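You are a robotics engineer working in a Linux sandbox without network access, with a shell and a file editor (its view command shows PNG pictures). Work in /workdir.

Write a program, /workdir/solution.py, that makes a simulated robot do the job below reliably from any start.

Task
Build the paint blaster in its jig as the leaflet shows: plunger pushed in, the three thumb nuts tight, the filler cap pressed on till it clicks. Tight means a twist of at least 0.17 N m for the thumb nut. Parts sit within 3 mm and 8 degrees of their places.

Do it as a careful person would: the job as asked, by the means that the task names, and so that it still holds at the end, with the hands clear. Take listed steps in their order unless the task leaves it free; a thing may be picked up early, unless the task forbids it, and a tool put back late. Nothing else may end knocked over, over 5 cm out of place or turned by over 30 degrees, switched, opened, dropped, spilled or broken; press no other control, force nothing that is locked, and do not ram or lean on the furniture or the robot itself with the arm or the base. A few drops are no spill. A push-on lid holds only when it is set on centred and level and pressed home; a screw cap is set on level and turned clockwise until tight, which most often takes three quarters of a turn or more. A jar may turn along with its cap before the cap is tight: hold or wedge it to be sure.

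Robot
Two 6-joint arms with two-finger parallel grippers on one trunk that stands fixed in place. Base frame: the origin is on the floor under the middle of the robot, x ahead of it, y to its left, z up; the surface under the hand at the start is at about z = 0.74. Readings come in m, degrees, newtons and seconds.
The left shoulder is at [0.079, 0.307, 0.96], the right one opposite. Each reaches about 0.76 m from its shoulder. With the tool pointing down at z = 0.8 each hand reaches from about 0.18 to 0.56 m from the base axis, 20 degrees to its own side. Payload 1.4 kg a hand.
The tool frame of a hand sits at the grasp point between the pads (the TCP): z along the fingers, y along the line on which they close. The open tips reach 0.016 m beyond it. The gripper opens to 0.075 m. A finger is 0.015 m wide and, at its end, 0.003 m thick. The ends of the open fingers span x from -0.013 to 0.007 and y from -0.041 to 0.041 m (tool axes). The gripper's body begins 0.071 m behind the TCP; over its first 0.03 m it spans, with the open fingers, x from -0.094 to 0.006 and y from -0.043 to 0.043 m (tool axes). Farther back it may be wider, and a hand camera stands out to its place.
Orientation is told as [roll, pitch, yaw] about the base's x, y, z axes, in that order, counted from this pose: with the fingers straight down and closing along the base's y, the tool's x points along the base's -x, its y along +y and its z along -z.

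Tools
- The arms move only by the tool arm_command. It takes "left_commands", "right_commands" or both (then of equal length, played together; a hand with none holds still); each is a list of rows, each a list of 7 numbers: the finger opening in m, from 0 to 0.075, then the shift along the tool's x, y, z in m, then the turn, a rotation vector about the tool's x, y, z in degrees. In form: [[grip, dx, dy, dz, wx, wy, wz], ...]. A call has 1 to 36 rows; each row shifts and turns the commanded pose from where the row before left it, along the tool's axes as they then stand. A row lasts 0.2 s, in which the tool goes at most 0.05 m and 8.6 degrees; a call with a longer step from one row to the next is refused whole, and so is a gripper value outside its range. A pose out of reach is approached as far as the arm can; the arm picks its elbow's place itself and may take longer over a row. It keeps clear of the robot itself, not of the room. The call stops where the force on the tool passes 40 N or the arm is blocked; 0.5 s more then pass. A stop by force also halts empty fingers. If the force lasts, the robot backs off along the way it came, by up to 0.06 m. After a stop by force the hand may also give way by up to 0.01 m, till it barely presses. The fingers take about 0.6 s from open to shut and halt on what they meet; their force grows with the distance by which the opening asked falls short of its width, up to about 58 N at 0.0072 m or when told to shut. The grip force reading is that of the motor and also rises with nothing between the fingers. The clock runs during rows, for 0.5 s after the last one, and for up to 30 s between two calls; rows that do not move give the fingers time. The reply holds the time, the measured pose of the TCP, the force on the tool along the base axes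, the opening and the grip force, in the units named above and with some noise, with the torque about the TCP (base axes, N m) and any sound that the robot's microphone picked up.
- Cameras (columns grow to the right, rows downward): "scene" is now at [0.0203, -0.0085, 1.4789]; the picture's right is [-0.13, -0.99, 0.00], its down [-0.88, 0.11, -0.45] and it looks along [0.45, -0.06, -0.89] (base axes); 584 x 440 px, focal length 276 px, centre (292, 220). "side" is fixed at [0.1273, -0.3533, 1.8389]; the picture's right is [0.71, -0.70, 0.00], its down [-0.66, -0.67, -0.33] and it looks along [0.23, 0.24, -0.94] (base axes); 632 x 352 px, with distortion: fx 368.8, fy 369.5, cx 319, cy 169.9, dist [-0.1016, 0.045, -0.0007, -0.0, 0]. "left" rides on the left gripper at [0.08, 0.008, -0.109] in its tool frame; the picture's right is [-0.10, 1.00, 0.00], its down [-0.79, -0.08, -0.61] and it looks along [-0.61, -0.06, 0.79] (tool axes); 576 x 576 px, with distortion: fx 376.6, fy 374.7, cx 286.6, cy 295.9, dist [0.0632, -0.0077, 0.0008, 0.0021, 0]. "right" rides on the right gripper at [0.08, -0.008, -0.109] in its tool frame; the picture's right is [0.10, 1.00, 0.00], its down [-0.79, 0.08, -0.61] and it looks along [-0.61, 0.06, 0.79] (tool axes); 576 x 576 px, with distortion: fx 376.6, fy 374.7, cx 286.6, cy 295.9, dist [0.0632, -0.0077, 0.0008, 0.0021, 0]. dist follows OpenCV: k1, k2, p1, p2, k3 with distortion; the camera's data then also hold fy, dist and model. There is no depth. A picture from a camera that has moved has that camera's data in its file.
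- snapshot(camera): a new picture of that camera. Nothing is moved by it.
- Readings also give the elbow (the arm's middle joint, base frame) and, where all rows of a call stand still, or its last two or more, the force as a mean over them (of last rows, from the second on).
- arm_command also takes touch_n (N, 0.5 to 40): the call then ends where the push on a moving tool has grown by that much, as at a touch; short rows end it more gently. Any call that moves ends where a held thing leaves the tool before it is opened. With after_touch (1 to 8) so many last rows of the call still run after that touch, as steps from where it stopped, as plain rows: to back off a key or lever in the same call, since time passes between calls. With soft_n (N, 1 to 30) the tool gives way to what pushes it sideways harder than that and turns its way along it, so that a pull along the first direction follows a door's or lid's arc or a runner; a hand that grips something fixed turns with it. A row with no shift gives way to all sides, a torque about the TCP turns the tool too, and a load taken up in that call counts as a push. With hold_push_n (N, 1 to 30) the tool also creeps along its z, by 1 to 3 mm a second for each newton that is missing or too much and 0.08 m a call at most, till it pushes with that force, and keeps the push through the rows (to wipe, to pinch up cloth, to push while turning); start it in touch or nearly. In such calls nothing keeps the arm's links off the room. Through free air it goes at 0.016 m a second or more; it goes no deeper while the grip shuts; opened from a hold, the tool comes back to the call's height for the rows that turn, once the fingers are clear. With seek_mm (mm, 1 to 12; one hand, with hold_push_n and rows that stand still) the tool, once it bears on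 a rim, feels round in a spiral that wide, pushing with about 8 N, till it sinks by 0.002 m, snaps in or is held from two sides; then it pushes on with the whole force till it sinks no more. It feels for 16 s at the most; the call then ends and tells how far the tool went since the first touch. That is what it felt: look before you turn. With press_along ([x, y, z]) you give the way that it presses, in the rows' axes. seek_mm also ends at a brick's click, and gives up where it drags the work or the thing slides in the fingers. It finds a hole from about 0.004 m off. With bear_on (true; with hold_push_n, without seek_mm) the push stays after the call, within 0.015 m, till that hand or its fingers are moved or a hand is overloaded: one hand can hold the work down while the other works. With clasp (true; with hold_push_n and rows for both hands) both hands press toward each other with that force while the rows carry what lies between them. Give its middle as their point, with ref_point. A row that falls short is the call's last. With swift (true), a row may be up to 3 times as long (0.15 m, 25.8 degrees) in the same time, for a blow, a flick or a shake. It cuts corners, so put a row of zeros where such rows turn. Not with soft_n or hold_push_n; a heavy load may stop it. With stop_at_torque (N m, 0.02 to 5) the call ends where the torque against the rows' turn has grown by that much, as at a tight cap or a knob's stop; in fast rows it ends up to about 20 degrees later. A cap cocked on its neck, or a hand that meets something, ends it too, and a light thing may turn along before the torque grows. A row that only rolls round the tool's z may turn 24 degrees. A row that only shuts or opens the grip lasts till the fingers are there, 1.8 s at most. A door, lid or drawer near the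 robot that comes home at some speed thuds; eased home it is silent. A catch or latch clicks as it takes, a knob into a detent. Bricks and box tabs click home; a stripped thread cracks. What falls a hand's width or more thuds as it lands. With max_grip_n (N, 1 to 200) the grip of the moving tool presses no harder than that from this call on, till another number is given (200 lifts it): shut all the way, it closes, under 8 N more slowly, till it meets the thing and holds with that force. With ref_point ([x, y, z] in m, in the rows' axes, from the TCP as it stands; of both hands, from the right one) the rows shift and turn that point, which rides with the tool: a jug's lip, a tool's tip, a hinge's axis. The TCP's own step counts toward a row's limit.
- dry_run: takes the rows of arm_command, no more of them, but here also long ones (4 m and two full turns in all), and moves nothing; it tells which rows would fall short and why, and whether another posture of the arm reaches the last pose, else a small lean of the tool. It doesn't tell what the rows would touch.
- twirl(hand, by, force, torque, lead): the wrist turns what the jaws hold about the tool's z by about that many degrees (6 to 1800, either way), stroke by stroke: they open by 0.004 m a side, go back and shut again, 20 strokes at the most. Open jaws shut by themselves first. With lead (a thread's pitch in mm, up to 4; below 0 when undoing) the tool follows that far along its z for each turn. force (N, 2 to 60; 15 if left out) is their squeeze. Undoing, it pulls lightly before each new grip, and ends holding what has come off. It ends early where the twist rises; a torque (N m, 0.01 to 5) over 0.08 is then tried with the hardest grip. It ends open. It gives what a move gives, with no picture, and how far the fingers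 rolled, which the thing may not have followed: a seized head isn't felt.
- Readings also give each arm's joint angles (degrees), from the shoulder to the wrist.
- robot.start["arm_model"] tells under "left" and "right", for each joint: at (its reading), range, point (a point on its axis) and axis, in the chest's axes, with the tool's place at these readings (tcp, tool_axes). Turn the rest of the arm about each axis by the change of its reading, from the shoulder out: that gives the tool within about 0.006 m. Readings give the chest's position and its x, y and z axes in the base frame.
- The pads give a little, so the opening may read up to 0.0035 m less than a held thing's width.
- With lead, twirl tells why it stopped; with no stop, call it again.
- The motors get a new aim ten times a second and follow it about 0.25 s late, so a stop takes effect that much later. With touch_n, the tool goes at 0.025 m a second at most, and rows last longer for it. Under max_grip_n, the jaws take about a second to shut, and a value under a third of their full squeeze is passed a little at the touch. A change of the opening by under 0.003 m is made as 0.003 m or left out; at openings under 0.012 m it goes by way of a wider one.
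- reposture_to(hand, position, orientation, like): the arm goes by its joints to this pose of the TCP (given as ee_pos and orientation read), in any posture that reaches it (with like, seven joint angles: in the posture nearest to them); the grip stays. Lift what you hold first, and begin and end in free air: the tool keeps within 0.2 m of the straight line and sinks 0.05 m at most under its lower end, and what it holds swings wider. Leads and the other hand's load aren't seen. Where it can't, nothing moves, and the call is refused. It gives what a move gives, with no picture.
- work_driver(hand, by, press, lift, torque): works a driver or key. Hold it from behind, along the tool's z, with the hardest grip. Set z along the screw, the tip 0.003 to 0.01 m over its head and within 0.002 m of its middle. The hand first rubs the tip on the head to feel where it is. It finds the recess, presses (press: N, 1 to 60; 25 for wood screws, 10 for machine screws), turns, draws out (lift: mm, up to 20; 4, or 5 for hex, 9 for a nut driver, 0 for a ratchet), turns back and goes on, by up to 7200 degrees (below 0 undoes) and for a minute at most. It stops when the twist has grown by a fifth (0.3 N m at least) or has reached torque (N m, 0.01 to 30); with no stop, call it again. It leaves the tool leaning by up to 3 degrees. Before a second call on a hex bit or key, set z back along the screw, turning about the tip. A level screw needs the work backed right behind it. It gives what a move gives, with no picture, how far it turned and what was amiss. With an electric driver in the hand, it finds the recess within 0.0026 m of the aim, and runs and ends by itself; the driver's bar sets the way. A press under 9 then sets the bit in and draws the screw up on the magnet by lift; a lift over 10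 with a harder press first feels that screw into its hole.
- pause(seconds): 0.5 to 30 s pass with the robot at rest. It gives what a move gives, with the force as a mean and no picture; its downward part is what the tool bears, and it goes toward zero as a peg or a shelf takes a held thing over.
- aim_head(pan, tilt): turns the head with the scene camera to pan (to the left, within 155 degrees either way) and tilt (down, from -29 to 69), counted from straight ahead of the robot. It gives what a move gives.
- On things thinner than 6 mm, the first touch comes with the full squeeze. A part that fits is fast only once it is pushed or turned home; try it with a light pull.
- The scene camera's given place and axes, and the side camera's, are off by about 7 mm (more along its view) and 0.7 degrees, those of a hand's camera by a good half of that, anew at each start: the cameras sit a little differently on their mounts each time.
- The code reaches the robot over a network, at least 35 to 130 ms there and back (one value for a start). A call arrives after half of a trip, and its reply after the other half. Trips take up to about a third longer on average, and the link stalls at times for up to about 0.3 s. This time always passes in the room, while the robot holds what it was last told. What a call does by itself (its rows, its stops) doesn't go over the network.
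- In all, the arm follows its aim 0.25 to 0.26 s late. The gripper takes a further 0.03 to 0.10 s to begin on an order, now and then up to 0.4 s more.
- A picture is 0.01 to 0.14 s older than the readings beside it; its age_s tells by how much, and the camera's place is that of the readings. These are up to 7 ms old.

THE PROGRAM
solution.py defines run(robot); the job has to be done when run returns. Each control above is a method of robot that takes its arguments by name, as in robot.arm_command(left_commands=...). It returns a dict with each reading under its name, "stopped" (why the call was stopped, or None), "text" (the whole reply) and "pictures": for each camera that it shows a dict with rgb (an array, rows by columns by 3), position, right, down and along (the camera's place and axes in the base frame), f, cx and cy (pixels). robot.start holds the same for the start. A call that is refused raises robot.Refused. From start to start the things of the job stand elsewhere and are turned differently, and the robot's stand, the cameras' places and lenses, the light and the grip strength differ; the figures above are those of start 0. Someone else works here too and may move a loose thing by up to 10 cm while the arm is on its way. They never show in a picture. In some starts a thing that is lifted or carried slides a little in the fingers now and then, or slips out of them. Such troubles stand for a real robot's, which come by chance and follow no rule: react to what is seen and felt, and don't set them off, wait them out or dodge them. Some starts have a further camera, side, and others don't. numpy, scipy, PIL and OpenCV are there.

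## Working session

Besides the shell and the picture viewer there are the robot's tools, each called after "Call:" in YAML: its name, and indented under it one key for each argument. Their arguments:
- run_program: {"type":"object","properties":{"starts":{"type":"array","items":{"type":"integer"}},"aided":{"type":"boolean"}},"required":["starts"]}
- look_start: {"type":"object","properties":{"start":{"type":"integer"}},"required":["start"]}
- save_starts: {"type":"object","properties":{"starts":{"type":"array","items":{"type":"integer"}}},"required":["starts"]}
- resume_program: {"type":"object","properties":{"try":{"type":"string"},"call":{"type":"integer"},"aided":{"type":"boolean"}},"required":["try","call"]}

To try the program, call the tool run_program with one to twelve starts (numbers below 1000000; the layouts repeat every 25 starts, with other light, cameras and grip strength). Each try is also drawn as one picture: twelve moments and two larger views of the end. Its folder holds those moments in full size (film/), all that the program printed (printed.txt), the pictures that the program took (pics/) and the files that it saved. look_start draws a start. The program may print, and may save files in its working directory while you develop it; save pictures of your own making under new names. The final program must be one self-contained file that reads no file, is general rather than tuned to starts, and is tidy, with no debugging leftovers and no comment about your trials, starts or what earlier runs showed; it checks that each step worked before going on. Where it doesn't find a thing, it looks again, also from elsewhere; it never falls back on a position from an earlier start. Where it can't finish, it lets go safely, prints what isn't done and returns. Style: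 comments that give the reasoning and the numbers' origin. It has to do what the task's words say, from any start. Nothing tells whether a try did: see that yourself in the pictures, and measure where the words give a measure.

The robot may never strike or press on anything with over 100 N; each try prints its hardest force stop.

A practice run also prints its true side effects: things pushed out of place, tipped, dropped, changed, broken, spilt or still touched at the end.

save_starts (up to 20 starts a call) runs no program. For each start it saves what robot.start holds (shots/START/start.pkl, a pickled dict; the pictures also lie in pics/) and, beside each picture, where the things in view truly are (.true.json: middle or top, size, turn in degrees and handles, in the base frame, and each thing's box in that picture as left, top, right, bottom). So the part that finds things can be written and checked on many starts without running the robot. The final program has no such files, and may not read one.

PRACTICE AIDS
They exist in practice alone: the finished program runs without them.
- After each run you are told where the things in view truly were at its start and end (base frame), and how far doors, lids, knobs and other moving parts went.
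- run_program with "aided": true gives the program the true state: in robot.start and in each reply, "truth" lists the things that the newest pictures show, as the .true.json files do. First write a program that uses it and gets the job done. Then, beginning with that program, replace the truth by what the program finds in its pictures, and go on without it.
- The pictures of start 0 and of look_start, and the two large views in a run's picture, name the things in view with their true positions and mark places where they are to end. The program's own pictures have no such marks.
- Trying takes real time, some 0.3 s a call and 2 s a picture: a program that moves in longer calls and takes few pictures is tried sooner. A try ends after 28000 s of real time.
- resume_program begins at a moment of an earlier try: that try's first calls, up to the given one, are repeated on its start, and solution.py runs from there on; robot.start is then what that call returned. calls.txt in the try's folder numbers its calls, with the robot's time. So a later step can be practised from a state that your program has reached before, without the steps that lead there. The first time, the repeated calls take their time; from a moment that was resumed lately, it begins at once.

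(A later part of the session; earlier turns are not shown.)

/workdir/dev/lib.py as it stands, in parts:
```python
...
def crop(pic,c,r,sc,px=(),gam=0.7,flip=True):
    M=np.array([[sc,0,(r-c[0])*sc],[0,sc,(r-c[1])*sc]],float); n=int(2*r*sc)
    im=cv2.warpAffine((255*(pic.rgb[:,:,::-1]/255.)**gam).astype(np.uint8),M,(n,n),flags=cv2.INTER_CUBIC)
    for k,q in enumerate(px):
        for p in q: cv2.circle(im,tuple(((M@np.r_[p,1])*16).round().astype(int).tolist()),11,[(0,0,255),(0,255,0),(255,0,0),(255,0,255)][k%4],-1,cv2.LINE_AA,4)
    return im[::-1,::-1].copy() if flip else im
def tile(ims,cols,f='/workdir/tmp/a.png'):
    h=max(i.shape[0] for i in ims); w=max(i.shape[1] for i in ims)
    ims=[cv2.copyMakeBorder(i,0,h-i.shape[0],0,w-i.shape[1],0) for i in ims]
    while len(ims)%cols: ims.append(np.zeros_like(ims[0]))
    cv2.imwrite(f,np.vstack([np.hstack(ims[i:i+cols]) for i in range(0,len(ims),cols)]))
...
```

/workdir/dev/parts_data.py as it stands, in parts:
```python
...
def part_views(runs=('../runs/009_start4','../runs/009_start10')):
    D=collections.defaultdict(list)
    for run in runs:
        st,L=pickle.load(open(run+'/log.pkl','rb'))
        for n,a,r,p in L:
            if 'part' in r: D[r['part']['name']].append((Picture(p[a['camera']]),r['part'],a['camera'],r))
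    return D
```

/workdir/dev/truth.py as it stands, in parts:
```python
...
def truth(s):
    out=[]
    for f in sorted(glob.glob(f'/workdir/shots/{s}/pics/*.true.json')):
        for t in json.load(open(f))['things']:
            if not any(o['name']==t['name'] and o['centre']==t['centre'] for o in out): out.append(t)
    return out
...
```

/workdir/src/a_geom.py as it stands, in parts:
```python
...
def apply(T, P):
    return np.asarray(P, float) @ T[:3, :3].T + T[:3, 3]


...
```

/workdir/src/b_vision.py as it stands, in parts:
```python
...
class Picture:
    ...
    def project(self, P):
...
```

```bash
cd /workdir; cat src/b_vision.py; cat dev/lib.py
```

```text
# ---------------------------------------------------------------------------------------------
# Vision: bodies are modelled as convex solids, and their edges are laid over the pictures.
# ---------------------------------------------------------------------------------------------
# Colours of upward faces as the cameras show them (RGB). They only predict the sign and the hue
# of the step across an edge. The last number tells how far the brightness can be trusted: metal
# and black plastic mirror the lamps.
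PAINTS = {
    'table': (178, 174, 160, 1), 'wood': (225, 185, 125, 1), 'teal': (35, 160, 148, 1),
    'blue': (45, 80, 205, 1), 'purple': (115, 45, 165, 1), 'white': (235, 232, 215, 1),
    'orange': (240, 115, 35, 1), 'red': (220, 45, 40, 1), 'pink': (240, 75, 135, 1),
    'yellow': (235, 205, 40, 1), 'black': (50, 50, 50, 1), 'hole': (10, 10, 10, 1),
    'metal': (125, 122, 118, 0), 'rod': (80, 80, 80, 1), 'finger': (48, 47, 44, 1),
}
PAINT_INDEX = {name: i for i, name in enumerate(PAINTS)}
PAINT_RGB = np.array([v[:3] for v in PAINTS.values()], float)
PAINT_SURE = np.array([v[3] for v in PAINTS.values()], bool)
# Brightness and two hue axes of the log of RGB. Shadows shift only the first.
OPPONENT = np.array([[1 / 3, 1 / 3, 1 / 3], [0.8, -0.8, 0], [0.5, 0.5, -1.0]], np.float32)


def tones(rgb):
    return np.log(np.asarray(rgb, np.float32) + 25) @ OPPONENT.T


class Shape:
    """A body made of convex solids, with points along all its edges."""

    def __init__(self, items, step=2.0):
        """items: (solid, name of its paint) pairs."""
        verts, planes, edges = [], [], []
        for solid, _ in items:
            k, n = solid.shape[:2]
            idx = np.arange(k * n).reshape(k, n) + sum(map(len, verts))
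            mid = solid.mean((0, 1))
            nxt = np.roll(solid, -1, 1)
            side = np.cross(nxt[1:] - solid[:-1], solid[1:] - nxt[:-1]).reshape(-1, 3)
            caps = [np.cross(solid[r] - mid, nxt[r] - mid).sum(0) for r in (0, -1)]
            at = np.vstack([((solid[1:] + nxt[:-1]) / 2).reshape(-1, 3), solid[0].mean(0), solid[-1].mean(0)])
            normal = unit(np.vstack([side] + caps))
            normal *= np.where(((at - mid) * normal).sum(1) < 0, -1, 1)[:, None]
            f0 = sum(map(len, planes))
            face = np.arange((k - 1) * n).reshape(k - 1, n) + f0
            rings = np.vstack([np.full(n, f0 + (k - 1) * n), face, np.full(n, f0 + (k - 1) * n + 1)])
            for parts in ((idx, np.roll(idx, -1, 1), rings[:-1], rings[1:]),
                          (idx[:-1], idx[1:], np.roll(face, 1, 1), face)):
                edges.append(np.stack([a.ravel() for a in np.broadcast_arrays(*parts, len(verts))], 1))
            planes.append(np.c_[normal, -(at * normal).sum(1)])
            verts.append(solid.reshape(-1, 3))
        self.items = items
        self.paint = np.array([PAINT_INDEX[name] for _, name in items])
        self.verts, self.planes = np.vstack(verts), np.vstack(planes)
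        self.faces = np.array([len(p) for p in planes])
        self.first_face = np.cumsum(self.faces) - self.faces
        self.first_vert = np.cumsum([0] + [len(v) for v in verts[:-1]])
        self.middle = (self.verts.min(0) + self.verts.max(0)) / 2
        e = np.vstack(edges)
        length = np.linalg.norm(self.verts[e[:, 1]] - self.verts[e[:, 0]], axis=1)
        e, length = e[length > 0.3], length[length > 0.3]
        count = np.maximum(1, np.round(length / step)).astype(int)
        self.frac = np.concatenate([(np.arange(c) + 0.5) / c for c in count])
        e, self.share = np.repeat(e, count, 0), np.repeat(length / count, count)
        a, b = self.verts[e[:, 0]], self.verts[e[:, 1]]
        self.ends, self.owner = e[:, :2], e[:, 4]
        self.points, self.tangents = a + (b - a) * self.frac[:, None], unit(b - a)
        self.n1, self.n2 = self.planes[e[:, 2], :3], self.planes[e[:, 3], :3]
        # Faces that meet at under 35 degrees are facets of something round: no crease shows.
        self.sharp = (self.n1 * self.n2).sum(1) < 0.82

    def depth_of(self, P):
        """How deep the points lie in the body; below zero outside, never more than they are away."""
        d = P @ self.planes[:, :3].T + self.planes[:, 3]
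        return -np.maximum.reduceat(d, self.first_face, 1).min(1)


def cast(bodies, rays):
    """First hits of camera rays (z = 1) on (shape, pose in the camera) pairs.

    Gives the depth, the face's normal, the paint and the index of the body (-1: none).
    """
    depth, normal = np.full(len(rays), np.inf), np.zeros((len(rays), 3))
    paint, who = np.zeros(len(rays), int), np.full(len(rays), -1)
    for index, (shape, T) in enumerate(bodies):
        V = apply(T, shape.verts)
        uv = V[:, :2] / np.maximum(V[:, 2:], 1e-3)
        lo, hi = np.minimum.reduceat(uv, shape.first_vert), np.maximum.reduceat(uv, shape.first_vert)
        near = np.nonzero(((rays[:, :2] >= lo.min(0)) & (rays[:, :2] <= hi.max(0))).all(1))[0]
        u, v = rays[near, :1], rays[near, 1:2]
        r, s = np.nonzero((u >= lo[:, 0]) & (u <= hi[:, 0]) & (v >= lo[:, 1]) & (v <= hi[:, 1]))
        if not len(r):
            continue
        r, count = near[r], shape.faces[s]
        start = np.cumsum(count) - count
        face = np.repeat(shape.first_face[s] - start, count) + np.arange(count.sum())
        n = shape.planes[:, :3] @ T[:3, :3].T
        d = shape.planes[:, 3] - n @ T[:3, 3]
        rate = n[face, 0] * np.repeat(rays[r, 0], count) + n[face, 1] * np.repeat(rays[r, 1], count) + n[face, 2]
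        t = -d[face] / np.where(np.abs(rate) < 1e-9, 1e-9, rate)
        inward = rate <= -1e-9
        enter = np.maximum.reduceat(np.where(inward, t, -np.inf), start)
        leave = np.minimum.reduceat(np.where(inward, np.inf, t), start)
        entry = np.maximum.reduceat(np.where(t == np.repeat(enter, count), face, 0), start)
        hit = np.nonzero((enter < leave) & (enter > 0) & (enter < depth[r]))[0]
        hit = hit[np.argsort(-enter[hit])]
        depth[r[hit]], normal[r[hit]] = enter[hit], n[entry[hit]]
        paint[r[hit]], who[r[hit]] = shape.paint[s[hit]], index
    return depth, normal, paint, who


class Picture:
    """One picture with its lens. `told` is where the readings put the camera."""

    def __init__(self, data):
        self.rgb = np.asarray(data['rgb'])
        self.size = np.array(self.rgb.shape[1::-1])
        self.f = np.array([data['f'], data.get('fy') or data['f']], float)
        self.c = np.array([data['cx'], data['cy']], float)
        self.dist = np.zeros(5) if data.get('dist') is None else np.array(data['dist'], float)
        axes = np.array([data['right'], data['down'], data['along']], float).T
        self.told = pose(square_up(axes), np.array(data['position']) * 1000)
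        self.smooth = cv2.GaussianBlur(self.rgb.astype(np.float32), (0, 0), 0.6)

    def project(self, P):
        z = np.maximum(P[:, 2], 1)
        x, y = P[:, 0] / z, P[:, 1] / z
        r = np.minimum(x * x + y * y, 2.5)
        k1, k2, p1, p2, k3 = self.dist
        g = 1 + r * (k1 + r * (k2 + r * k3))
        return np.c_[x * g + 2 * p1 * x * y + p2 * (r + 2 * x * x),
                     y * g + p1 * (r + 2 * y * y) + 2 * p2 * x * y] * self.f + self.c

    def rays(self, px):
        K = np.array([[self.f[0], 0, self.c[0]], [0, self.f[1], self.c[1]], [0, 0, 1]])
        xy = cv2.undistortPoints(np.array(px, float).reshape(-1, 1, 2), K, self.dist).reshape(-1, 2)
        return np.c_[xy, np.ones(len(xy))]

    def inside(self, px, margin=3):
        return ((px > margin) & (px < self.size - 1 - margin)).all(1)

    def sample(self, px):
        px = px.astype(np.float32)
        return cv2.remap(self.smooth, px[..., 0], px[..., 1], cv2.INTER_LINEAR, borderMode=cv2.BORDER_REPLICATE)


class Edges:
    """The edge points of one body that should show in a picture, and the colour step across each."""

    def __init__(self, pic, shape, T, others, up):
        """T and the poses in `others` are in the camera's frame; so is the direction `up`."""
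        self.pic, self.shape = pic, shape
        sight = inv(T)[:3, 3] - shape.points
        a, b = (sight * shape.n1).sum(1) > 0, (sight * shape.n2).sum(1) > 0
        i = np.nonzero((a != b) | (a & shape.sharp))[0]
        P = apply(T, shape.points[i])
        keep = pic.inside(pic.project(P)) & (P[:, 2] > 20) & (np.hypot(P[:, 0], P[:, 1]) < 1.55 * P[:, 2])
        i, P = i[keep], P[keep]
        # Two rays pass a hair to either side of each point and tell what is seen there.
        across = np.cross(P, shape.tangents[i] @ T[:3, :3].T)
        slant = np.linalg.norm(across, axis=1) / np.linalg.norm(P, axis=1)
        both = np.vstack([P + 0.06 * unit(across), P - 0.06 * unit(across)])
        depth, normal, paint, who = (v.reshape((2, len(i)) + v.shape[1:])
                                     for v in cast([(shape, T)] + list(others), both / both[:, 2:]))
        # Light comes from above: upright faces get about a third of what level ones get.
        normal[who < 0] = up
        shade = 0.38 + 0.62 * np.clip(normal @ up, -0.2, 1)
        look = tones(PAINT_RGB[paint] * shade[..., None])
        step = look[0] - look[1]
        sure = PAINT_SURE[paint].all(0)
        step[~sure, 0] = 0
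        size = np.linalg.norm(step, axis=1)
        keep = (depth.min(0) > P[:, 2] - 1.0) & (who == 0).any(0) & (slant > 0.2)
        keep &= (size > 0.15) | (~sure & (paint[0] != paint[1]))
        self.index, self.step = i[keep], unit(step[keep])
        self.signed = size[keep] > 0.15
        self.outline = (paint[0] != paint[1])[keep]
        # An outline between two paints is a true step; a crease is rounded and only shaded.
        self.weight = np.where(self.outline, 1.0, 0.5) * np.minimum(
            shape.share[self.index] * slant[keep] * pic.f[0] / P[keep, 2] / 4, 1.5)

    def only(self, keep):
        for name in ('index', 'step', 'signed', 'outline', 'weight'):
            setattr(self, name, getattr(self, name)[keep])
        return self

    def match(self, T, reach):
        """Offsets in pixels to the like steps in the picture, sought about `reach` pixels round.

        Also gives how sure each is (0 to 1) and how it changes as the point moves in the body's axes.
        """
        pic, P = self.pic, apply(T, self.shape.points[self.index])
        px = pic.project(P)
        slope = np.stack([pic.project(P + 0.05 * T[:3, k]) - px for k in range(3)], 2) / 0.05
        t = unit(np.einsum('nij,nj->ni', slope, self.shape.tangents[self.index]))
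        n = np.c_[-t[:, 1], t[:, 0]]
        s = np.arange(-round(2.5 * reach + 2), round(2.5 * reach + 2) + 0.1, 0.5)
        line = px[:, None] + n[:, None] * s[:, None]
        v = sum(pic.sample(line + k * t[:, None]) for k in (-1.2, 0, 1.2)) / 3
        # Steps are taken relative to one level for each line: a log would pull them to the dark side.
        level = v[:, np.abs(s) <= reach + 1.5].mean(1, keepdims=True) + 25
        rise = ((v[:, 2:] - v[:, :-2]) / level) @ OPPONENT.T
        along = np.einsum('nsc,nc->ns', rise, self.step)
        whole = np.linalg.norm(rise, axis=2)
        g = np.where(self.signed[:, None], np.maximum(along, 0) ** 2 / (whole + 1e-6), whole)
        left, mid, right = g[:, :-2], g[:, 1:-1], g[:, 2:]
        at = s[2:-2] + 0.25 * (left - right) / np.minimum(left - 2 * mid + right, -1e-9)
        # Each peak votes by its strength (a step of 7% a pixel counts half) and by its nearness.
        vote = np.where((mid >= left) & (mid > right), mid ** 2 / (mid ** 2 + 0.07 ** 2), 0)
        at = np.where(vote > 0, at, 0)
        vote *= np.exp(-0.5 * (at / reach) ** 2)
        total = np.maximum(vote.sum(1), 1e-9)
        offset = (vote * at).sum(1) / total
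        spread = (vote * (at - offset[:, None]) ** 2).sum(1) / total
        sure = np.minimum(total, 1) / (1 + spread / (0.4 + 0.25 * reach ** 2))
        self.px = px
        return offset, sure, np.einsum('ni,nij->nj', n, slope)
import glob,json,pickle,sys,time
for _f in sorted(glob.glob('/workdir/src/[a-y]_*.py')): exec(compile(open(_f).read(),_f,'exec'))
np.set_printoptions(precision=2,suppress=True,linewidth=170)
def loadpic(f):
    p=json.load(open(f.replace('.png','.json'))); p['rgb']=cv2.imread(f)[:,:,::-1].copy(); return Picture(p)
def draw(pic,px,col=(0,0,255),sc=3,im=None,gam=0.7):
    if im is None: im=cv2.resize((255*(pic.rgb[:,:,::-1]/255.)**gam).astype(np.uint8),None,fx=sc,fy=sc,interpolation=cv2.INTER_CUBIC)
    for p in px: cv2.circle(im,tuple((((p+0.5)*sc-0.5)*16).round().astype(int).tolist()),12,col,-1,cv2.LINE_AA,4)
    return im
def crop(pic,c,r,sc,px=(),gam=0.7,flip=True):
    M=np.array([[sc,0,(r-c[0])*sc],[0,sc,(r-c[1])*sc]],float); n=int(2*r*sc)
    im=cv2.warpAffine((255*(pic.rgb[:,:,::-1]/255.)**gam).astype(np.uint8),M,(n,n),flags=cv2.INTER_CUBIC)
    for k,q in enumerate(px):
        for p in q: cv2.circle(im,tuple(((M@np.r_[p,1])*16).round().astype(int).tolist()),11,[(0,0,255),(0,255,0),(255,0,0),(255,0,255)][k%4],-1,cv2.LINE_AA,4)
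    return im[::-1,::-1].copy() if flip else im
def tile(ims,cols,f='/workdir/tmp/a.png'):
    h=max(i.shape[0] for i in ims); w=max(i.shape[1] for i in ims)
    ims=[cv2.copyMakeBorder(i,0,h-i.shape[0],0,w-i.shape[1],0) for i in ims]
    while len(ims)%cols: ims.append(np.zeros_like(ims[0]))
    cv2.imwrite(f,np.vstack([np.hstack(ims[i:i+cols]) for i in range(0,len(ims),cols)]))
def bundle(fn,prm,free,pics,Ts,sig,mask=None,step=2.0,pri=2.0,pw=None,occ=None,T0=None,up=None,outline=False):
    sh=Shape(fn(prm),step); m=len(free); dV=[]
    for k in free:
        q=dict(prm); q[k]+=0.05; dV.append((np.vstack([s.reshape(-1,3) for s,_ in fn(q)])-sh.verts)/0.05)
    dV=np.array(dV).reshape(m,len(sh.verts),3)
    N=m+6*len(pics); H=np.zeros((N,N)); b=np.zeros(N); res=[]
    for j,(pic,T) in enumerate(zip(pics,Ts)):
        ix=np.r_[:m,m+6*j:m+6*j+6]
        H[ix[m:],ix[m:]]+=np.r_[[.02]*3,[20]*3]
        if pw is not None:
            H[ix[m:],ix[m:]]+=pw; b[ix[m:]]-=pw*untwist(inv(T0[j])@T)
        e=Edges(pic,sh,T,occ(j) if occ else (),T[:3,2] if up is None else up(j))
        if outline: e.only(e.outline)
        mk=mask(j) if callable(mask) else mask
        if mk is not None:
            px=pic.project(apply(T,sh.points[e.index])).round().astype(int); e.only(~mk[px[:,1],px[:,0]])
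        i=e.index
        if len(i)==0: continue
        o,w,G=e.match(T,sig); q=w.mean(); w=w*e.weight; P=sh.points[i]
        f=sh.frac[i][None,:,None]; dP=dV[:,sh.ends[i,0]]*(1-f)+dV[:,sh.ends[i,1]]*f
        J=np.c_[(dP*G).sum(2).T,G,np.cross(P,G)]
        H[np.ix_(ix,ix)]+=J.T@(J*w[:,None]); b[ix]+=J.T@(w*o); res.append((np.sqrt((w*o*o).sum()/max(w.sum(),1e-9)),q))
    H[np.arange(m),np.arange(m)]+=1/pri**2*4
    d=np.linalg.solve(H,b); sd=np.sqrt(np.diag(np.linalg.inv(H)))[:m]
    for k,x in zip(free,d): prm[k]+=x
    for j in range(len(pics)): Ts[j]=Ts[j]@twist(d[m+6*j:m+6*j+6])
    return np.array(res),dict(zip(free,sd))
def rp(prm): return ' '.join(f'{k}={v:.1f}' for k,v in prm.items())
```

```bash
cd /workdir; cat dev/kin.py dev/exp_base.py dev/shellfit2.py dev/sweep.py dev/parts_data.py dev/truth.py; cat solution.py | tail -80
```

```text
import numpy as np
from scipy.spatial.transform import Rotation as Rot
R0=np.diag([-1.,1,-1])
def rpy(o): return Rot.from_euler('xyz',o,degrees=True).as_matrix()@R0
def to_rpy(R): return Rot.from_matrix(R@R0).as_euler('xyz',degrees=True)
def rv(v):
    t=np.linalg.norm(v)
    if t<1e-12: return np.eye(3)
    k=np.asarray(v)/t; K=np.array([[0,-k[2],k[1]],[k[2],0,-k[0]],[-k[1],k[0],0]])
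    return np.eye(3)+np.sin(t)*K+(1-np.cos(t))*K@K
def logR(R): return Rot.from_matrix(R).as_rotvec()
class Kin:
    def __init__(s,m,chest=(0,0,0.96)):
        I=[0,1,3,4,5,6]
        s.q0=np.radians(np.array(m['at'])[I]); s.lim=np.radians(np.array(m['range'])[I])
        s.p=np.array(m['point'])[I]+chest; s.a=np.array(m['axis'])[I]; s.a/=np.linalg.norm(s.a,axis=1)[:,None]
        s.t=np.array(m['tcp'])+chest; u,_,v=np.linalg.svd(np.array(m['tool_axes']).T); s.R=u@v
    def fk(s,q,jac=False):
        R=np.eye(3);t=np.zeros(3);P=[];A=[]
        for i in range(6):
            P.append(R@s.p[i]+t);A.append(R@s.a[i])
            Ri=rv(s.a[i]*(q[i]-s.q0[i])); t=t+R@(s.p[i]-Ri@s.p[i]); R=R@Ri
        p=R@s.t+t;Rt=R@s.R
        if not jac: return p,Rt
        P=np.array(P);A=np.array(A)
        return p,Rt,np.vstack([np.cross(A,p-P).T,A.T]),P
    def ik(s,p,R,q=None):
        q=s.q0.copy() if q is None else q.copy()
        for it in range(80):
            p1,R1,J,_=s.fk(q,True); e=np.r_[p-p1,0.2*logR(R@R1.T)]
            if np.linalg.norm(e)<2e-4: return q
            J[3:]*=0.2
            d=J.T@np.linalg.solve(J@J.T+1e-4*np.eye(6),e); d*=min(1,0.4/np.abs(d).max())
            q=np.clip(q+d,s.lim[:,0],s.lim[:,1])
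        return None
import pickle
class Log:
    def __init__(s,robot): s.r=robot; s.start=robot.start; s.L=[]; s.last=dict(robot.start); s.Refused=robot.Refused
    def __getattr__(s,n):
        f=getattr(s.r,n)
        def g(**k):
            r=f(**k); s.last.update({a:b for a,b in r.items() if a not in('pictures',)})
            s.L.append((n,k,{a:b for a,b in s.last.items() if a!='pictures'},r.get('pictures'))); return r
        return g
    def save(s): pickle.dump((s.start,s.L),open('log.pkl','wb'))
def go(robot,h,p,R):
    try: return robot.reposture_to(hand=h,position=list(map(float,p)),orientation=list(map(float,to_rpy(R))))
    except robot.Refused as e: print('refused',h,np.round(p,3),to_rpy(R).round(),e)
def view(robot,k,h,c,d,pit,yaw,roll=0,off=15,lat=0):
    R=rpy([roll,pit,yaw]); a=np.radians(37.6-off); dirn=R@np.array([-np.sin(a),np.radians(lat),np.cos(a)]); dirn/=np.linalg.norm(dirn)
    p=np.array(c)-dirn*d-R@np.array([0.08,0.008 if h=='left' else -0.008,-0.109])
    if p[2]<0.80 or k[h].ik(p,R) is None: print('skip',h,c,d,pit,yaw,p.round(3)); return
    if go(robot,h,p,R): return robot.snapshot(camera=h)
from lib import *
from shellfit import WS
def shell(p):
    g=type('o',(),p)
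    body=[(g.c0,0),(g.L-g.c3,0),(g.L,g.c3),(g.L,g.H-g.c2),(g.L-g.c2,g.H),(g.c1x,g.H),(0,g.H-g.c1y),(0,g.c0)]
    grip=[(g.gx0,g.gy),(g.g1x,g.g1y),(g.g2x,g.gb),(g.g3x,g.gb),(g.g4x,g.g4y),(g.gx1,g.gy)]
    S=[prism(body,0,g.fl),prism(grip,0,g.fl)]
    S+=walls(body,g.wt,g.fl,g.h,[(0,0,g.bn0,g.bn1,g.bnz),(2,1,g.pn0,g.pn1,g.pnz),(2,1,g.nn0,g.nn1,g.nnz),(4,0,g.tn1,g.tn0,g.tnz)])
    S+=walls(grip,g.wt,g.fl,g.h)
    M=[]
    for x,y in ((g.s1x,g.s1y),(g.s2x,g.s2y),(g.s3x,g.s3y)):
        S.append(post(x,y,g.sr,g.fl,g.sz)); M.append(post(x,y,g.str,g.sz,g.stz))
    S+=[post(g.p1x,g.p1y,g.pr,g.fl,g.pz),post(g.p2x,g.p2y,g.pr,g.fl,g.pz),post(g.tx,g.ty,g.tr,g.fl,g.tz)]
    M.append(post(g.tx,g.ty,g.tpr,g.tz,g.tpz))
    for x,y,dx,dy,z,f,a in ((g.cx,g.cy,g.cdx,g.cdy,g.cz,g.cf,0),(g.bx,g.by,g.bdx,g.bdy,g.bz,g.bf,0),(g.nx,g.ny,g.ndx,g.ndy,g.nz,g.nf,0),(g.sx,g.sy,g.sdx,g.sdy,g.spz,g.sf,0),(g.ax,g.ay,g.adx,g.ady,g.az,g.af,g.aa)):
        S+=pocket(x,y,dx,dy,g.fl,z,g.pt,a)+[apply(flat(x,y,0,a),box(-dx/2,dx/2,-dy/2,dy/2,1,f))]
    B=[post(p[f'j{i}x'],p[f'j{i}y'],g.jr,0,g.jz) for i in range(7)]
    return [(s,'teal') for s in S]+[(s,'metal') for s in M]+[(s,'black') for s in B]+[(box(g.w0,g.w1,g.w2,g.w3,g.wz,0),'wood')]
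if __name__=='__main__':
    fs,prm,Ts=pickle.load(open('../tmp/shell2.pkl','rb')); pics=[loadpic(f) for f in fs]; mask=np.load('../tmp/maskR.npy')
    def onz(j,px,z):
        T=inv(Ts[j]); r=pics[j].rays(px)@T[:3,:3].T; return T[:3,3]+r*((z-T[2,3])/r[:,2])[:,None]
    f=lambda x,y,o=0:((1727-x)/3,(877-(y-o))/3)
    J=np.r_[onz(0,[f(432,783),f(903,364),f(1331,383)],6),onz(5,[f(769,1717,878),f(571,1414,878)],6)]; print(J)
    W=onz(0,[f(222,857),f(497,0),f(1550,0)],0); print(W)
    J=list(J[:,:2])+[(184,75.5),(225.5,35)]
    for i,(x,y) in enumerate(J): prm[f'j{i}x']=x; prm[f'j{i}y']=y
    prm.update(jr=5,jz=6,w0=W[0,0],w1=W[2,0],w2=W[0,1],w3=142,wz=-8,cf=2.6,af=2.6,bf=7.5,nf=6,sf=9,ndx=19,nx=200,pt=2.5,stz=44)
    free=[k for k in prm if k not in('L','ng')]
    for it,sg in enumerate((3,3,2.5,2.5,2,2,2,1.5,1.5,1.5,1.2,1,1,1,1,1,1,1,1,1)):
        r,sd=bundle(shell,prm,[k for k in free if it>7 or k not in('wt','pt','pr','tpr')],pics,Ts,sg,mask,2.5)
    print(r.mean(0),rp(prm)); pickle.dump((fs,prm,Ts),open('../tmp/shell3.pkl','wb'))
    sh=Shape(shell(prm),1.5); ims=[]
    for j in (7,17):
        e=Edges(pics[j],sh,Ts[j],[],Ts[j][:3,2]); ims.append(draw(pics[j],pics[j].project(apply(Ts[j],sh.points[e.index])))[::-1,::-1][300:1400,300:1300])
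    cv2.imwrite('../tmp/a.png',np.hstack(ims))
    for p,T,f in zip(pics,Ts,fs):
        E=WS@inv(T); M=pose(square_up(np.array([[.1,1,0],[-.79,.08,-.61],[-.61,.06,.79]]).T),(80,-8,-109))
        A=p.told@inv(M); B=E@inv(M)
        print(f[-13:-10],A[:3,3].round(),round(yaw_of(A@turn(Y,180))),'dp',B[:3,3]-A[:3,3],'dR world',np.degrees(rotvec(B@inv(A))),'tool',np.degrees(rotvec(inv(A)@B)))
from lib import *
from shellfit2 import shell
from kin import Kin
from ba import static_mask
_,prm,_=pickle.load(open('../tmp/shell4.pkl','rb')); sh=Shape(shell(prm),3)
def track(pic,T,reaches,mask):
    for k,sg in enumerate(reaches):
        e=Edges(pic,sh,T,[],T[:3,2])
        if sg>3: e.only(e.outline)
        px=pic.project(apply(T,sh.points[e.index])).round().astype(int); e.only(~mask[px[:,1],px[:,0]])
        for it in range(3):
            o,w,G=e.match(T,sg); q=w.mean(); w=w*e.weight; c=inv(T)[:3,3]+inv(T)[:3,2]*160; J=np.c_[G,np.cross(sh.points[e.index]-c,G)]
            d=np.linalg.solve(J.T@(J*w[:,None])/sg+np.diag([.05]*3+[1e3]*3),J.T@(w*o)/sg); T=T@shift(*c)@twist(d)@shift(*-c)
    return T,q
def poses(run):
    st,L=pickle.load(open(run+'/log.pkl','rb'))
    S=np.array([t for t in st['truth'] if 'shell' in t['name']][0]['centre'])*1000
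    WS=flat(S[0],S[1],748,-90)@shift(-103.5,5,0)
    sn=[(a['camera'],r,Picture(p[a['camera']])) for n,a,r,p in L if n=='snapshot']; mask=static_mask([s[2] for s in sn[:-6]])
    out=[]
    for h,r,p in sn[:-6]:
        T,q=track(p,inv(p.told)@WS,(16,12,8,5,3,2,1.2,1),mask); out.append((h,r,p.told,WS@inv(T),q))
    return st,out
if __name__=='__main__':
  for run in sys.argv[1:]:
    st,out=poses(run); pickle.dump((st,out),open(run+'/poses.pkl','wb'))
    for h,r,told,C,q in out:
        A=pose(Rotation.from_euler('xyz',r[h+'_orientation'],degrees=True).as_matrix()@np.diag([-1,1,-1]),np.array(r[h+'_ee_pos'])*1000)
        B=C@inv(told)@A
        print(round(q,1),np.round(r[h+'_orientation']),'dp',(B[:3,3]-A[:3,3]).round(1),'dR',np.degrees(rotvec(B@inv(A))).round(1))
    print(r[h+'_joint angles'])
from lib import *
import collections
def part_views(runs=('../runs/009_start4','../runs/009_start10')):
    D=collections.defaultdict(list)
    for run in runs:
        st,L=pickle.load(open(run+'/log.pkl','rb'))
        for n,a,r,p in L:
            if 'part' in r: D[r['part']['name']].append((Picture(p[a['camera']]),r['part'],a['camera'],r))
    return D
import json,glob,pickle,numpy as np
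def truth(s):
    out=[]
    for f in sorted(glob.glob(f'/workdir/shots/{s}/pics/*.true.json')):
        for t in json.load(open(f))['things']:
            if not any(o['name']==t['name'] and o['centre']==t['centre'] for o in out): out.append(t)
    return out
def start(s): return pickle.load(open(f'/workdir/shots/{s}/start.pkl','rb'))
    def __init__(s,m,chest=(0,0,0.96)):
        I=[0,1,3,4,5,6]
        s.q0=np.radians(np.array(m['at'])[I]); s.lim=np.radians(np.array(m['range'])[I])
        s.p=np.array(m['point'])[I]+chest; s.a=np.array(m['axis'])[I]; s.a/=np.linalg.norm(s.a,axis=1)[:,None]
        s.t=np.array(m['tcp'])+chest; u,_,v=np.linalg.svd(np.array(m['tool_axes']).T); s.R=u@v
    def fk(s,q,jac=False):
        R=np.eye(3);t=np.zeros(3);P=[];A=[]
        for i in range(6):
            P.append(R@s.p[i]+t);A.append(R@s.a[i])
            Ri=rv(s.a[i]*(q[i]-s.q0[i])); t=t+R@(s.p[i]-Ri@s.p[i]); R=R@Ri
        p=R@s.t+t;Rt=R@s.R
        if not jac: return p,Rt
        P=np.array(P);A=np.array(A)
        return p,Rt,np.vstack([np.cross(A,p-P).T,A.T]),P
    def ik(s,p,R,q=None):
        q=s.q0.copy() if q is None else q.copy()
        for it in range(80):
            p1,R1,J,_=s.fk(q,True); e=np.r_[p-p1,0.2*logR(R@R1.T)]
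            if np.linalg.norm(e)<2e-4: return q
            J[3:]*=0.2
            d=J.T@np.linalg.solve(J@J.T+1e-4*np.eye(6),e); d*=min(1,0.4/np.abs(d).max())
            q=np.clip(q+d,s.lim[:,0],s.lim[:,1])
        return None
import pickle
class Log:
    def __init__(s,robot): s.r=robot; s.start=robot.start; s.L=[]; s.last=dict(robot.start); s.Refused=robot.Refused
    def __getattr__(s,n):
        f=getattr(s.r,n)
        def g(**k):
            r=f(**k); s.last.update({a:b for a,b in r.items() if a not in('pictures',)})
            s.L.append((n,k,{a:b for a,b in s.last.items() if a!='pictures'},r.get('pictures'))); return r
        return g
    def save(s): pickle.dump((s.start,s.L),open('log.pkl','wb'))
def go(robot,h,p,R):
    try: return robot.reposture_to(hand=h,position=list(map(float,p)),orientation=list(map(float,to_rpy(R))))
    except robot.Refused as e: print('refused',h,np.round(p,3),to_rpy(R).round(),e)
def view(robot,k,h,c,d,pit,yaw,roll=0,off=15,lat=0):
    R=rpy([roll,pit,yaw]); a=np.radians(37.6-off); dirn=R@np.array([-np.sin(a),np.radians(lat),np.cos(a)]); dirn/=np.linalg.norm(dirn)
    p=np.array(c)-dirn*d-R@np.array([0.08,0.008 if h=='left' else -0.008,-0.109])
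    if p[2]<0.80 or k[h].ik(p,R) is None: print('skip',h,c,d,pit,yaw,p.round(3)); return
    if go(robot,h,p,R): return robot.snapshot(camera=h)
def run(robot):
    robot=Log(robot)
    k={h:Kin(robot.start['arm_model'][h]) for h in ('left','right')}
    for q in k.values(): q.lim=q.lim+np.radians([6,-6])
    T={}
    for t in robot.start['truth']: T.setdefault(t['name'],[]).append(t)
    S=T['studded blaster shell'][0]['centre']
    key=(round(S[0],2),round(S[1],2))
    names=['pump cylinder','blaster trigger','nozzle','trigger spring','blaster tank','thumb nut'] if S[1]>0.05 else ['blaster plunger','air chamber','filler cap','valve block','blaster barrel','blaster cover']
    go(robot,'left',[0.25,0.45,0.95],rpy([0,0,0])); go(robot,'right',[0.25,-0.45,0.95],rpy([0,0,0]))
    r=robot.snapshot(camera='scene')
    for t in r['truth']: T.setdefault(t['name'],[]).append(t)
    for n in names:
        t=min(T[n],key=lambda t:abs(np.hypot(t['centre'][0]-0.06,abs(t['centre'][1])-0.3)-0.3)); c=np.array(t['centre']); h='left' if c[1]>0 else 'right'
        big=n in('blaster cover',)
        print(n,len(robot.L),t)
        go(robot,h,[min(c[0],0.42),c[1],0.90],rpy([0,0,0]))
        az=np.degrees(np.arctan2(c[1]-(0.3 if h=='left' else -0.3),c[0]-0.06))
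        for yaw,pit,off,d in ((-105,-30,24,0.135),(-50,-40,22,0.135),(0,-30,24,0.135),(0,5,28,0.19),(50,-40,22,0.135),(105,-30,24,0.135)):
            R=rpy([0,pit,yaw+az]); a=np.radians(37.6-(15 if big else off)); dirn=R@np.array([-np.sin(a),0,np.cos(a)])
            for dd in np.arange(d+0.09*big,0.3,0.01):
                p=c-dirn*dd-R@np.array([0.08,0.008 if h=='left' else -0.008,-0.109])
                if p[2]>0.805 and k[h].ik(p,R) is not None:
                    if go(robot,h,p+[0,0,0.05],R): 
                        v=R.T@[0,0,-0.025]; robot.arm_command(**{h+'_commands':[[0.075,*v,0,0,0]]*2+[[0.075,0,0,0,0,0,0]]}); robot.snapshot(camera=h); robot.L[-1][2]['part']=t
                        robot.arm_command(**{h+'_commands':[[0.075,*(-v),0,0,0]]*2})
                    break
        go(robot,h,[0.25,0.45 if h=='left' else -0.45,0.95],rpy([0,0,0]))
    if S[1]>0.05:
        # the left gripper as the right camera sees it
        for g in (0.075,0.0):
          for yawl in (-90,-45,0,45,90):
            if g==0 and yawl not in (-90,0): continue
            go(robot,'left',[0.38,0.06,0.93],rpy([0,0,yawl])); robot.arm_command(left_commands=[[g,0,0,0,0,0,0]]*4)
            R=rpy([0,-70,75]); a=np.radians(37.6-20); dirn=R@np.array([-np.sin(a),0,np.cos(a)])
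            p=np.array([0.38,0.06,0.95])-dirn*0.25-R@np.array([0.08,-0.008,-0.109])
            if yawl==-90 and g>0: go(robot,'right',p,R)
            robot.snapshot(camera='right'); robot.L[-1][2]['part']={'name':'gripper'}
    robot.save()
```

View /workdir/tmp/leaf1.png

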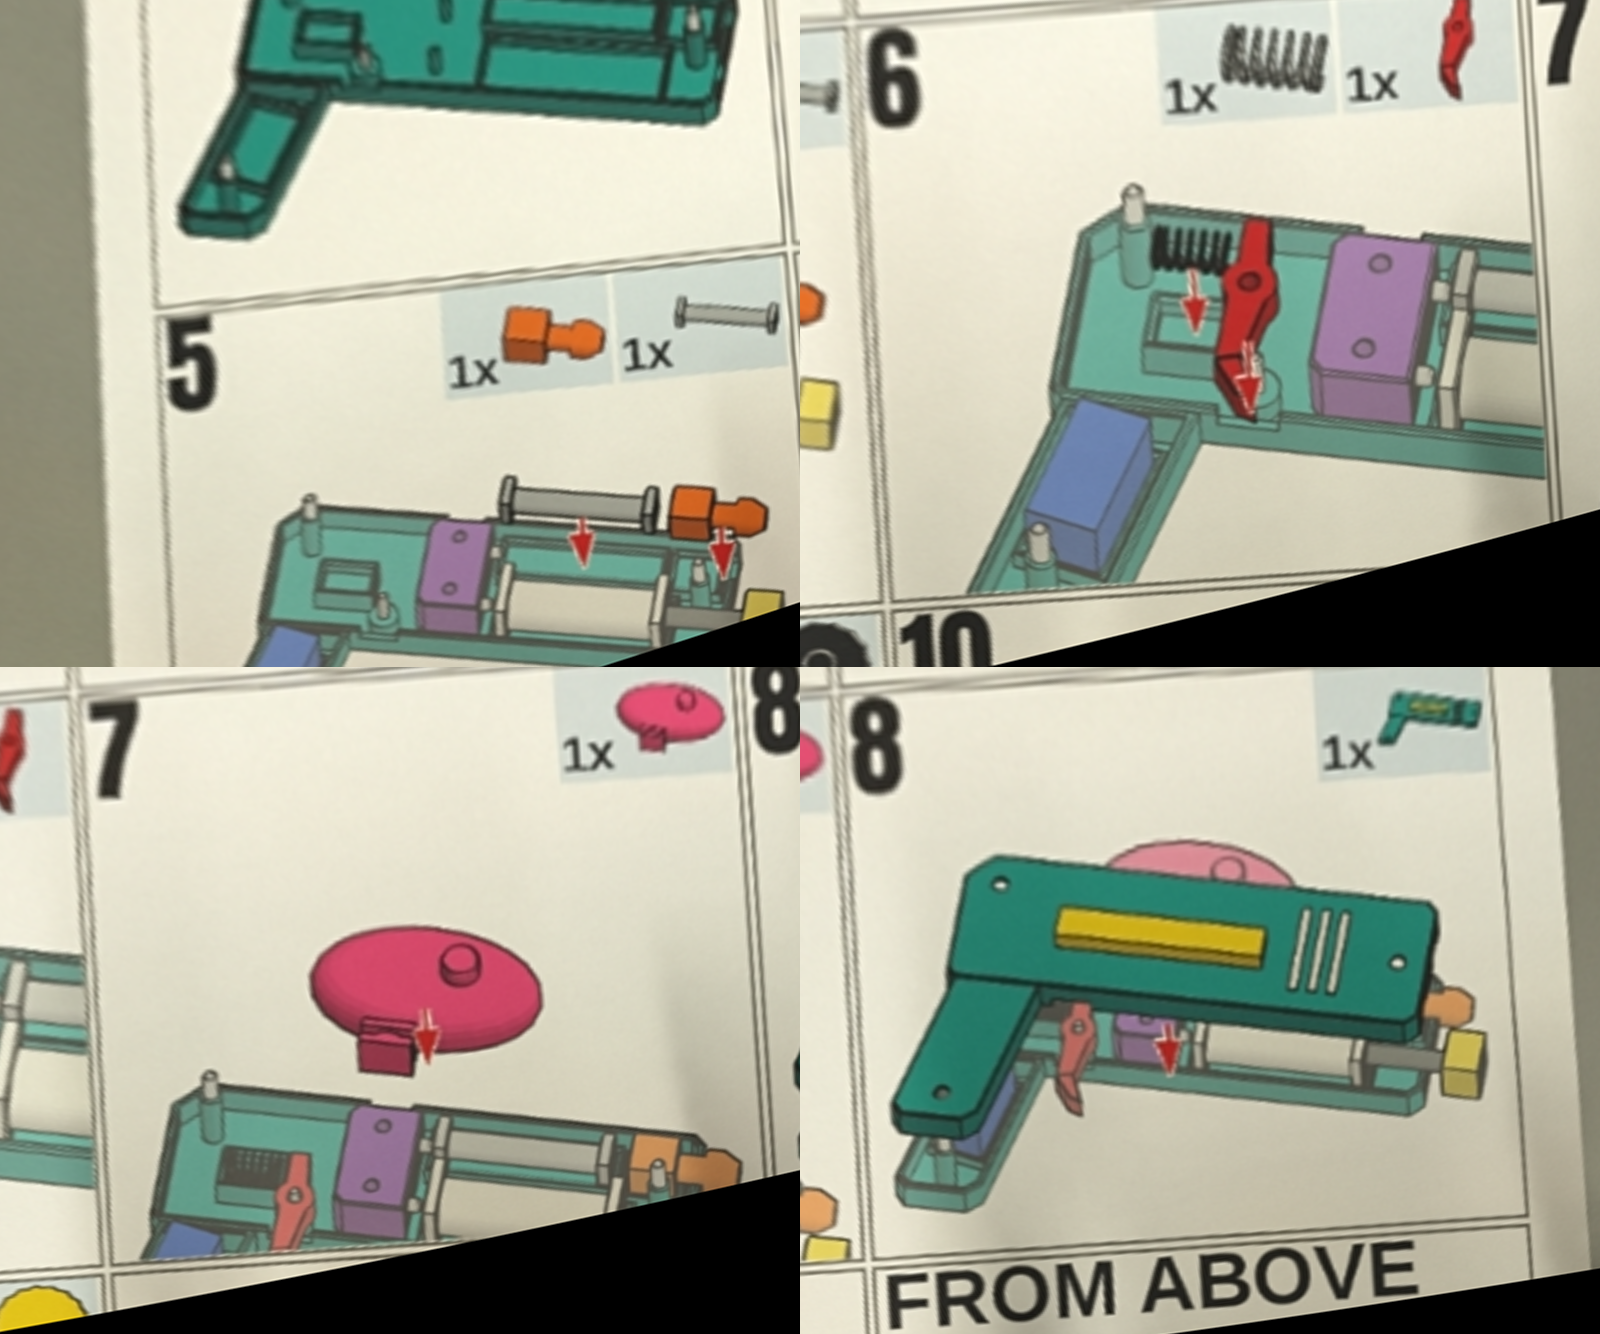

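View /workdir/start0/pics/000_scene.png

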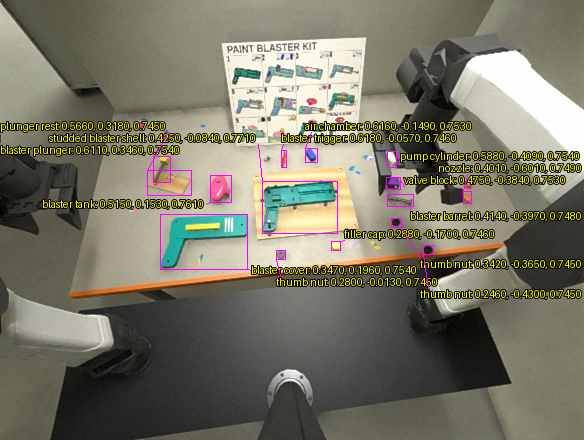

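```bash
cd /workdir/dev; cat errfit.py; python3 -c "
from truth import *
for s in (0,25):
  print(s)
  for t in truth(s): print(t['name'],t['centre'],t.get('size'),{k:v for k,v in t.items() if k not in ('name','centre','size','box')})
"; cat ../start0/pics/000_scene.json | head -50
```

```text
from lib import *
from shellfit2 import shell,WS
from kin import Kin
from scipy.optimize import least_squares
fs,prm,Ts=pickle.load(open('../tmp/shell3.pkl','rb')); pics=[loadpic(f) for f in fs]; mask=np.load('../tmp/maskR.npy')
st,L=pickle.load(open('../runs/007_start0/log.pkl','rb')); k=Kin(st['arm_model']['right'])
Q=[np.radians(np.array(r['right_joint angles'])[[0,1,3,4,5,6]]) for n,a,r,p in L if n=='snapshot' and a['camera']=='right']
M=pose(square_up(np.array([[.1,1,0],[-.79,.08,-.61],[-.61,.06,.79]]).T),(80,-8,-109))
def fk(q): p,R=k.fk(q); return pose(R,p*1000)
Ms=[inv(fk(q))@p.told for q,p in zip(Q,pics)]; print(np.mean(Ms,0).round(4), np.std(Ms,0)[:3,3]); M=np.mean(Ms,0); M[:3,:3]=square_up(M[:3,:3])
def pred(x,j):
    return pics[j].told@inv(M)@inv(fk(Q[j]))@fk(Q[j]+np.radians(x[:6]))@M@twist(np.r_[x[6:9],np.radians(x[9:12])])
def res(x,J):
    r=[untwist(inv(shift(*x[12:15])@WS@inv(Ts[j]))@pred(x,j))*[1,1,1,200,200,200] for j in J]
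    return np.r_[np.ravel(r),x[:6]/10,x[6:9]/10,x[9:12],x[12:]/3]
good=[j for j in range(16) if j not in (6,7,13,14)]
x=least_squares(res,np.zeros(15),args=(good,)).x; print(x)
for j in (6,7,13,14): Ts[j]=inv(pred(x,j))@shift(*x[12:15])@WS
free=[k for k in prm if k not in('L','ng')]
for sg in (2,2,1.5,1.5,1,1,1,1,1,1): r,sd=bundle(shell,prm,free,pics,Ts,sg,mask,2.5)
print(r.T,rp(prm)); pickle.dump((fs,prm,Ts),open('../tmp/shell4.pkl','wb'))
x=least_squares(res,np.zeros(15),args=(range(16),)).x; print(x)
print(np.c_[np.degrees(Q).round(),res(x,range(16))[:96].reshape(-1,6)/[1,1,1,3.5,3.5,3.5]])
0
pump cylinder [0.588, -0.409, 0.754] [0.08, 0.028, 0.028] {'yaw': 24.0, 'tilt': 0, 'foot_top_z': [0.74, 0.768]}
blaster plunger [0.611, 0.346, 0.754] [0.096, 0.022, 0.022] {'yaw': -15.0, 'tilt': 3, 'foot_top_z': [0.74, 0.768]}
valve block [0.475, -0.384, 0.753] [0.035, 0.05, 0.025] {'yaw': 169.0, 'tilt': 0, 'foot_top_z': [0.74, 0.765]}
blaster barrel [0.414, -0.397, 0.748] [0.074, 0.016, 0.016] {'yaw': -111.0, 'tilt': 0, 'foot_top_z': [0.74, 0.756]}
nozzle [0.401, -0.601, 0.749] [0.045, 0.018, 0.018] {'yaw': -147.0, 'tilt': 0, 'foot_top_z': [0.74, 0.758]}
blaster trigger [0.618, -0.057, 0.746] [0.016, 0.063, 0.012] {'yaw': 73.0, 'tilt': 0, 'foot_top_z': [0.74, 0.752]}
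trigger spring [0.623, -0.001, 0.746] [0.022, 0.013, 0.013] {'yaw': -49.0, 'tilt': 0, 'foot_top_z': [0.74, 0.753]}
air chamber [0.616, -0.149, 0.753] [0.022, 0.042, 0.026] {'yaw': -68.0, 'tilt': 0, 'foot_top_z': [0.74, 0.766]}
blaster tank [0.515, 0.153, 0.761] [0.096, 0.062, 0.042] {'yaw': -11.0, 'tilt': 0, 'foot_top_z': [0.74, 0.782]}
blaster cover [0.347, 0.196, 0.754] [0.233, 0.15, 0.027] {'yaw': -93.0, 'tilt': 0, 'foot_top_z': [0.74, 0.767]}
filler cap [0.288, -0.17, 0.746] [0.023, 0.023, 0.012] {'yaw': -65.0, 'tilt': 0, 'foot_top_z': [0.74, 0.752]}
thumb nut [0.342, -0.365, 0.745] [0.024, 0.024, 0.011] {'yaw': 109.0, 'tilt': 0, 'foot_top_z': [0.74, 0.751]}
thumb nut [0.28, -0.013, 0.745] [0.024, 0.024, 0.011] {'yaw': -135.0, 'tilt': 0, 'foot_top_z': [0.74, 0.751]}
thumb nut [0.246, -0.43, 0.745] [0.024, 0.024, 0.011] {'yaw': -69.0, 'tilt': 0, 'foot_top_z': [0.74, 0.751]}
studded blaster shell [0.425, -0.084, 0.771] [0.233, 0.15, 0.045] {'yaw': -90.0, 'tilt': 0, 'foot_top_z': [0.748, 0.793]}
plunger rest [0.566, 0.318, 0.745] [0.124, 0.064, 0.011] {'yaw': -113.0, 'tilt': 0, 'foot_top_z': [0.74, 0.751]}
25
pump cylinder [0.588, -0.409, 0.754] [0.08, 0.028, 0.028] {'yaw': 24.0, 'tilt': 0, 'foot_top_z': [0.74, 0.768]}
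blaster plunger [0.611, 0.346, 0.754] [0.096, 0.022, 0.022] {'yaw': -15.0, 'tilt': 3, 'foot_top_z': [0.74, 0.768]}
valve block [0.475, -0.384, 0.753] [0.035, 0.05, 0.025] {'yaw': 169.0, 'tilt': 0, 'foot_top_z': [0.74, 0.765]}
blaster barrel [0.414, -0.397, 0.748] [0.074, 0.016, 0.016] {'yaw': -111.0, 'tilt': 0, 'foot_top_z': [0.74, 0.756]}
nozzle [0.401, -0.601, 0.749] [0.045, 0.018, 0.018] {'yaw': -147.0, 'tilt': 0, 'foot_top_z': [0.74, 0.758]}
blaster trigger [0.618, -0.057, 0.746] [0.016, 0.063, 0.012] {'yaw': 73.0, 'tilt': 0, 'foot_top_z': [0.74, 0.752]}
air chamber [0.616, -0.149, 0.753] [0.022, 0.042, 0.026] {'yaw': -68.0, 'tilt': 0, 'foot_top_z': [0.74, 0.766]}
blaster tank [0.515, 0.153, 0.761] [0.096, 0.062, 0.042] {'yaw': -11.0, 'tilt': 0, 'foot_top_z': [0.74, 0.782]}
blaster cover [0.347, 0.196, 0.754] [0.233, 0.15, 0.027] {'yaw': -93.0, 'tilt': 0, 'foot_top_z': [0.74, 0.767]}
filler cap [0.288, -0.17, 0.746] [0.023, 0.023, 0.012] {'yaw': -65.0, 'tilt': 0, 'foot_top_z': [0.74, 0.752]}
thumb nut [0.342, -0.365, 0.745] [0.024, 0.024, 0.011] {'yaw': 109.0, 'tilt': 0, 'foot_top_z': [0.74, 0.751]}
thumb nut [0.28, -0.013, 0.745] [0.024, 0.024, 0.011] {'yaw': -135.0, 'tilt': 0, 'foot_top_z': [0.74, 0.751]}
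thumb nut [0.246, -0.43, 0.745] [0.024, 0.024, 0.011] {'yaw': -69.0, 'tilt': 0, 'foot_top_z': [0.74, 0.751]}
studded blaster shell [0.425, -0.084, 0.771] [0.233, 0.15, 0.045] {'yaw': -90.0, 'tilt': 0, 'foot_top_z': [0.748, 0.793]}
plunger rest [0.566, 0.318, 0.745] [0.124, 0.064, 0.011] {'yaw': -113.0, 'tilt': 0, 'foot_top_z': [0.74, 0.751]}
{"position": [0.0203, -0.0085, 1.4789], "right": [-0.1264, -0.992, 0.0], "down": [-0.8841, 0.1126, -0.4535], "along": [0.4499, -0.0573, -0.8912], "f": 276.1, "cx": 292.0, "cy": 220.0, "age_s": 0.023}
```

```bash
cd /workdir/dev; cat > t.py <<'E'
from parts_data import *
D=part_views()
for n,v in D.items(): print(n,len(v),v[0][1])
def show(names,r=75,sc=2.6,f='/workdir/tmp/a.png'):
    ims=[]
    for n in names:
        row=[]
        for pic,t,h,_ in D[n][:6]:
            c=pic.project(apply(inv(pic.told),[np.array(t['centre'])*1000]))[0]
            rr=r*(1 if max(t['size'])<0.06 else 1.8 if max(t['size'])<0.2 else 3.6)
            row.append(crop(pic,c,rr,330/2/rr))
        while len(row)<6: row.append(np.zeros_like(row[0]))
        ims+=row
    tile(ims,6,f)
show(['blaster trigger','blaster cover','blaster tank','blaster plunger'])
E
python3 t.py
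```

```text
blaster plunger 5 {'name': 'blaster plunger', 'centre': [0.481, 0.301, 0.749], 'size': [0.096, 0.022, 0.022], 'yaw': 79.0, 'tilt': 4, 'foot_top_z': [0.734, 0.763]}
air chamber 4 {'name': 'air chamber', 'centre': [0.366, -0.233, 0.753], 'size': [0.022, 0.042, 0.026], 'yaw': -2.0, 'tilt': 0, 'foot_top_z': [0.74, 0.766]}
filler cap 4 {'name': 'filler cap', 'centre': [0.428, -0.382, 0.746], 'size': [0.023, 0.023, 0.012], 'yaw': 77.0, 'tilt': 0, 'foot_top_z': [0.74, 0.752]}
valve block 5 {'name': 'valve block', 'centre': [0.484, -0.266, 0.753], 'size': [0.035, 0.05, 0.025], 'yaw': 46.0, 'tilt': 0, 'foot_top_z': [0.74, 0.765]}
blaster barrel 4 {'name': 'blaster barrel', 'centre': [0.34, -0.438, 0.748], 'size': [0.074, 0.016, 0.016], 'yaw': 106.0, 'tilt': 0, 'foot_top_z': [0.74, 0.756]}
blaster cover 4 {'name': 'blaster cover', 'centre': [0.348, 0.344, 0.754], 'size': [0.233, 0.15, 0.027], 'yaw': -91.0, 'tilt': 0, 'foot_top_z': [0.74, 0.767]}
pump cylinder 4 {'name': 'pump cylinder', 'centre': [0.359, -0.241, 0.754], 'size': [0.08, 0.028, 0.028], 'yaw': 5.0, 'tilt': 0, 'foot_top_z': [0.74, 0.768]}
blaster trigger 4 {'name': 'blaster trigger', 'centre': [0.477, -0.151, 0.746], 'size': [0.016, 0.063, 0.012], 'yaw': 85.0, 'tilt': 0, 'foot_top_z': [0.74, 0.752]}
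nozzle 4 {'name': 'nozzle', 'centre': [0.268, -0.311, 0.749], 'size': [0.045, 0.018, 0.018], 'yaw': -77.0, 'tilt': 0, 'foot_top_z': [0.74, 0.758]}
trigger spring 4 {'name': 'trigger spring', 'centre': [0.525, 0.269, 0.746], 'size': [0.022, 0.013, 0.013], 'yaw': -58.0, 'tilt': 0, 'foot_top_z': [0.74, 0.753]}
blaster tank 4 {'name': 'blaster tank', 'centre': [0.243, 0.176, 0.761], 'size': [0.096, 0.062, 0.042], 'yaw': -101.0, 'tilt': 0, 'foot_top_z': [0.74, 0.782]}
thumb nut 4 {'name': 'thumb nut', 'centre': [0.222, -0.018, 0.745], 'size': [0.024, 0.024, 0.011], 'yaw': 160.0, 'tilt': 0, 'foot_top_z': [0.74, 0.751]}
gripper 7 {'name': 'gripper'}
```

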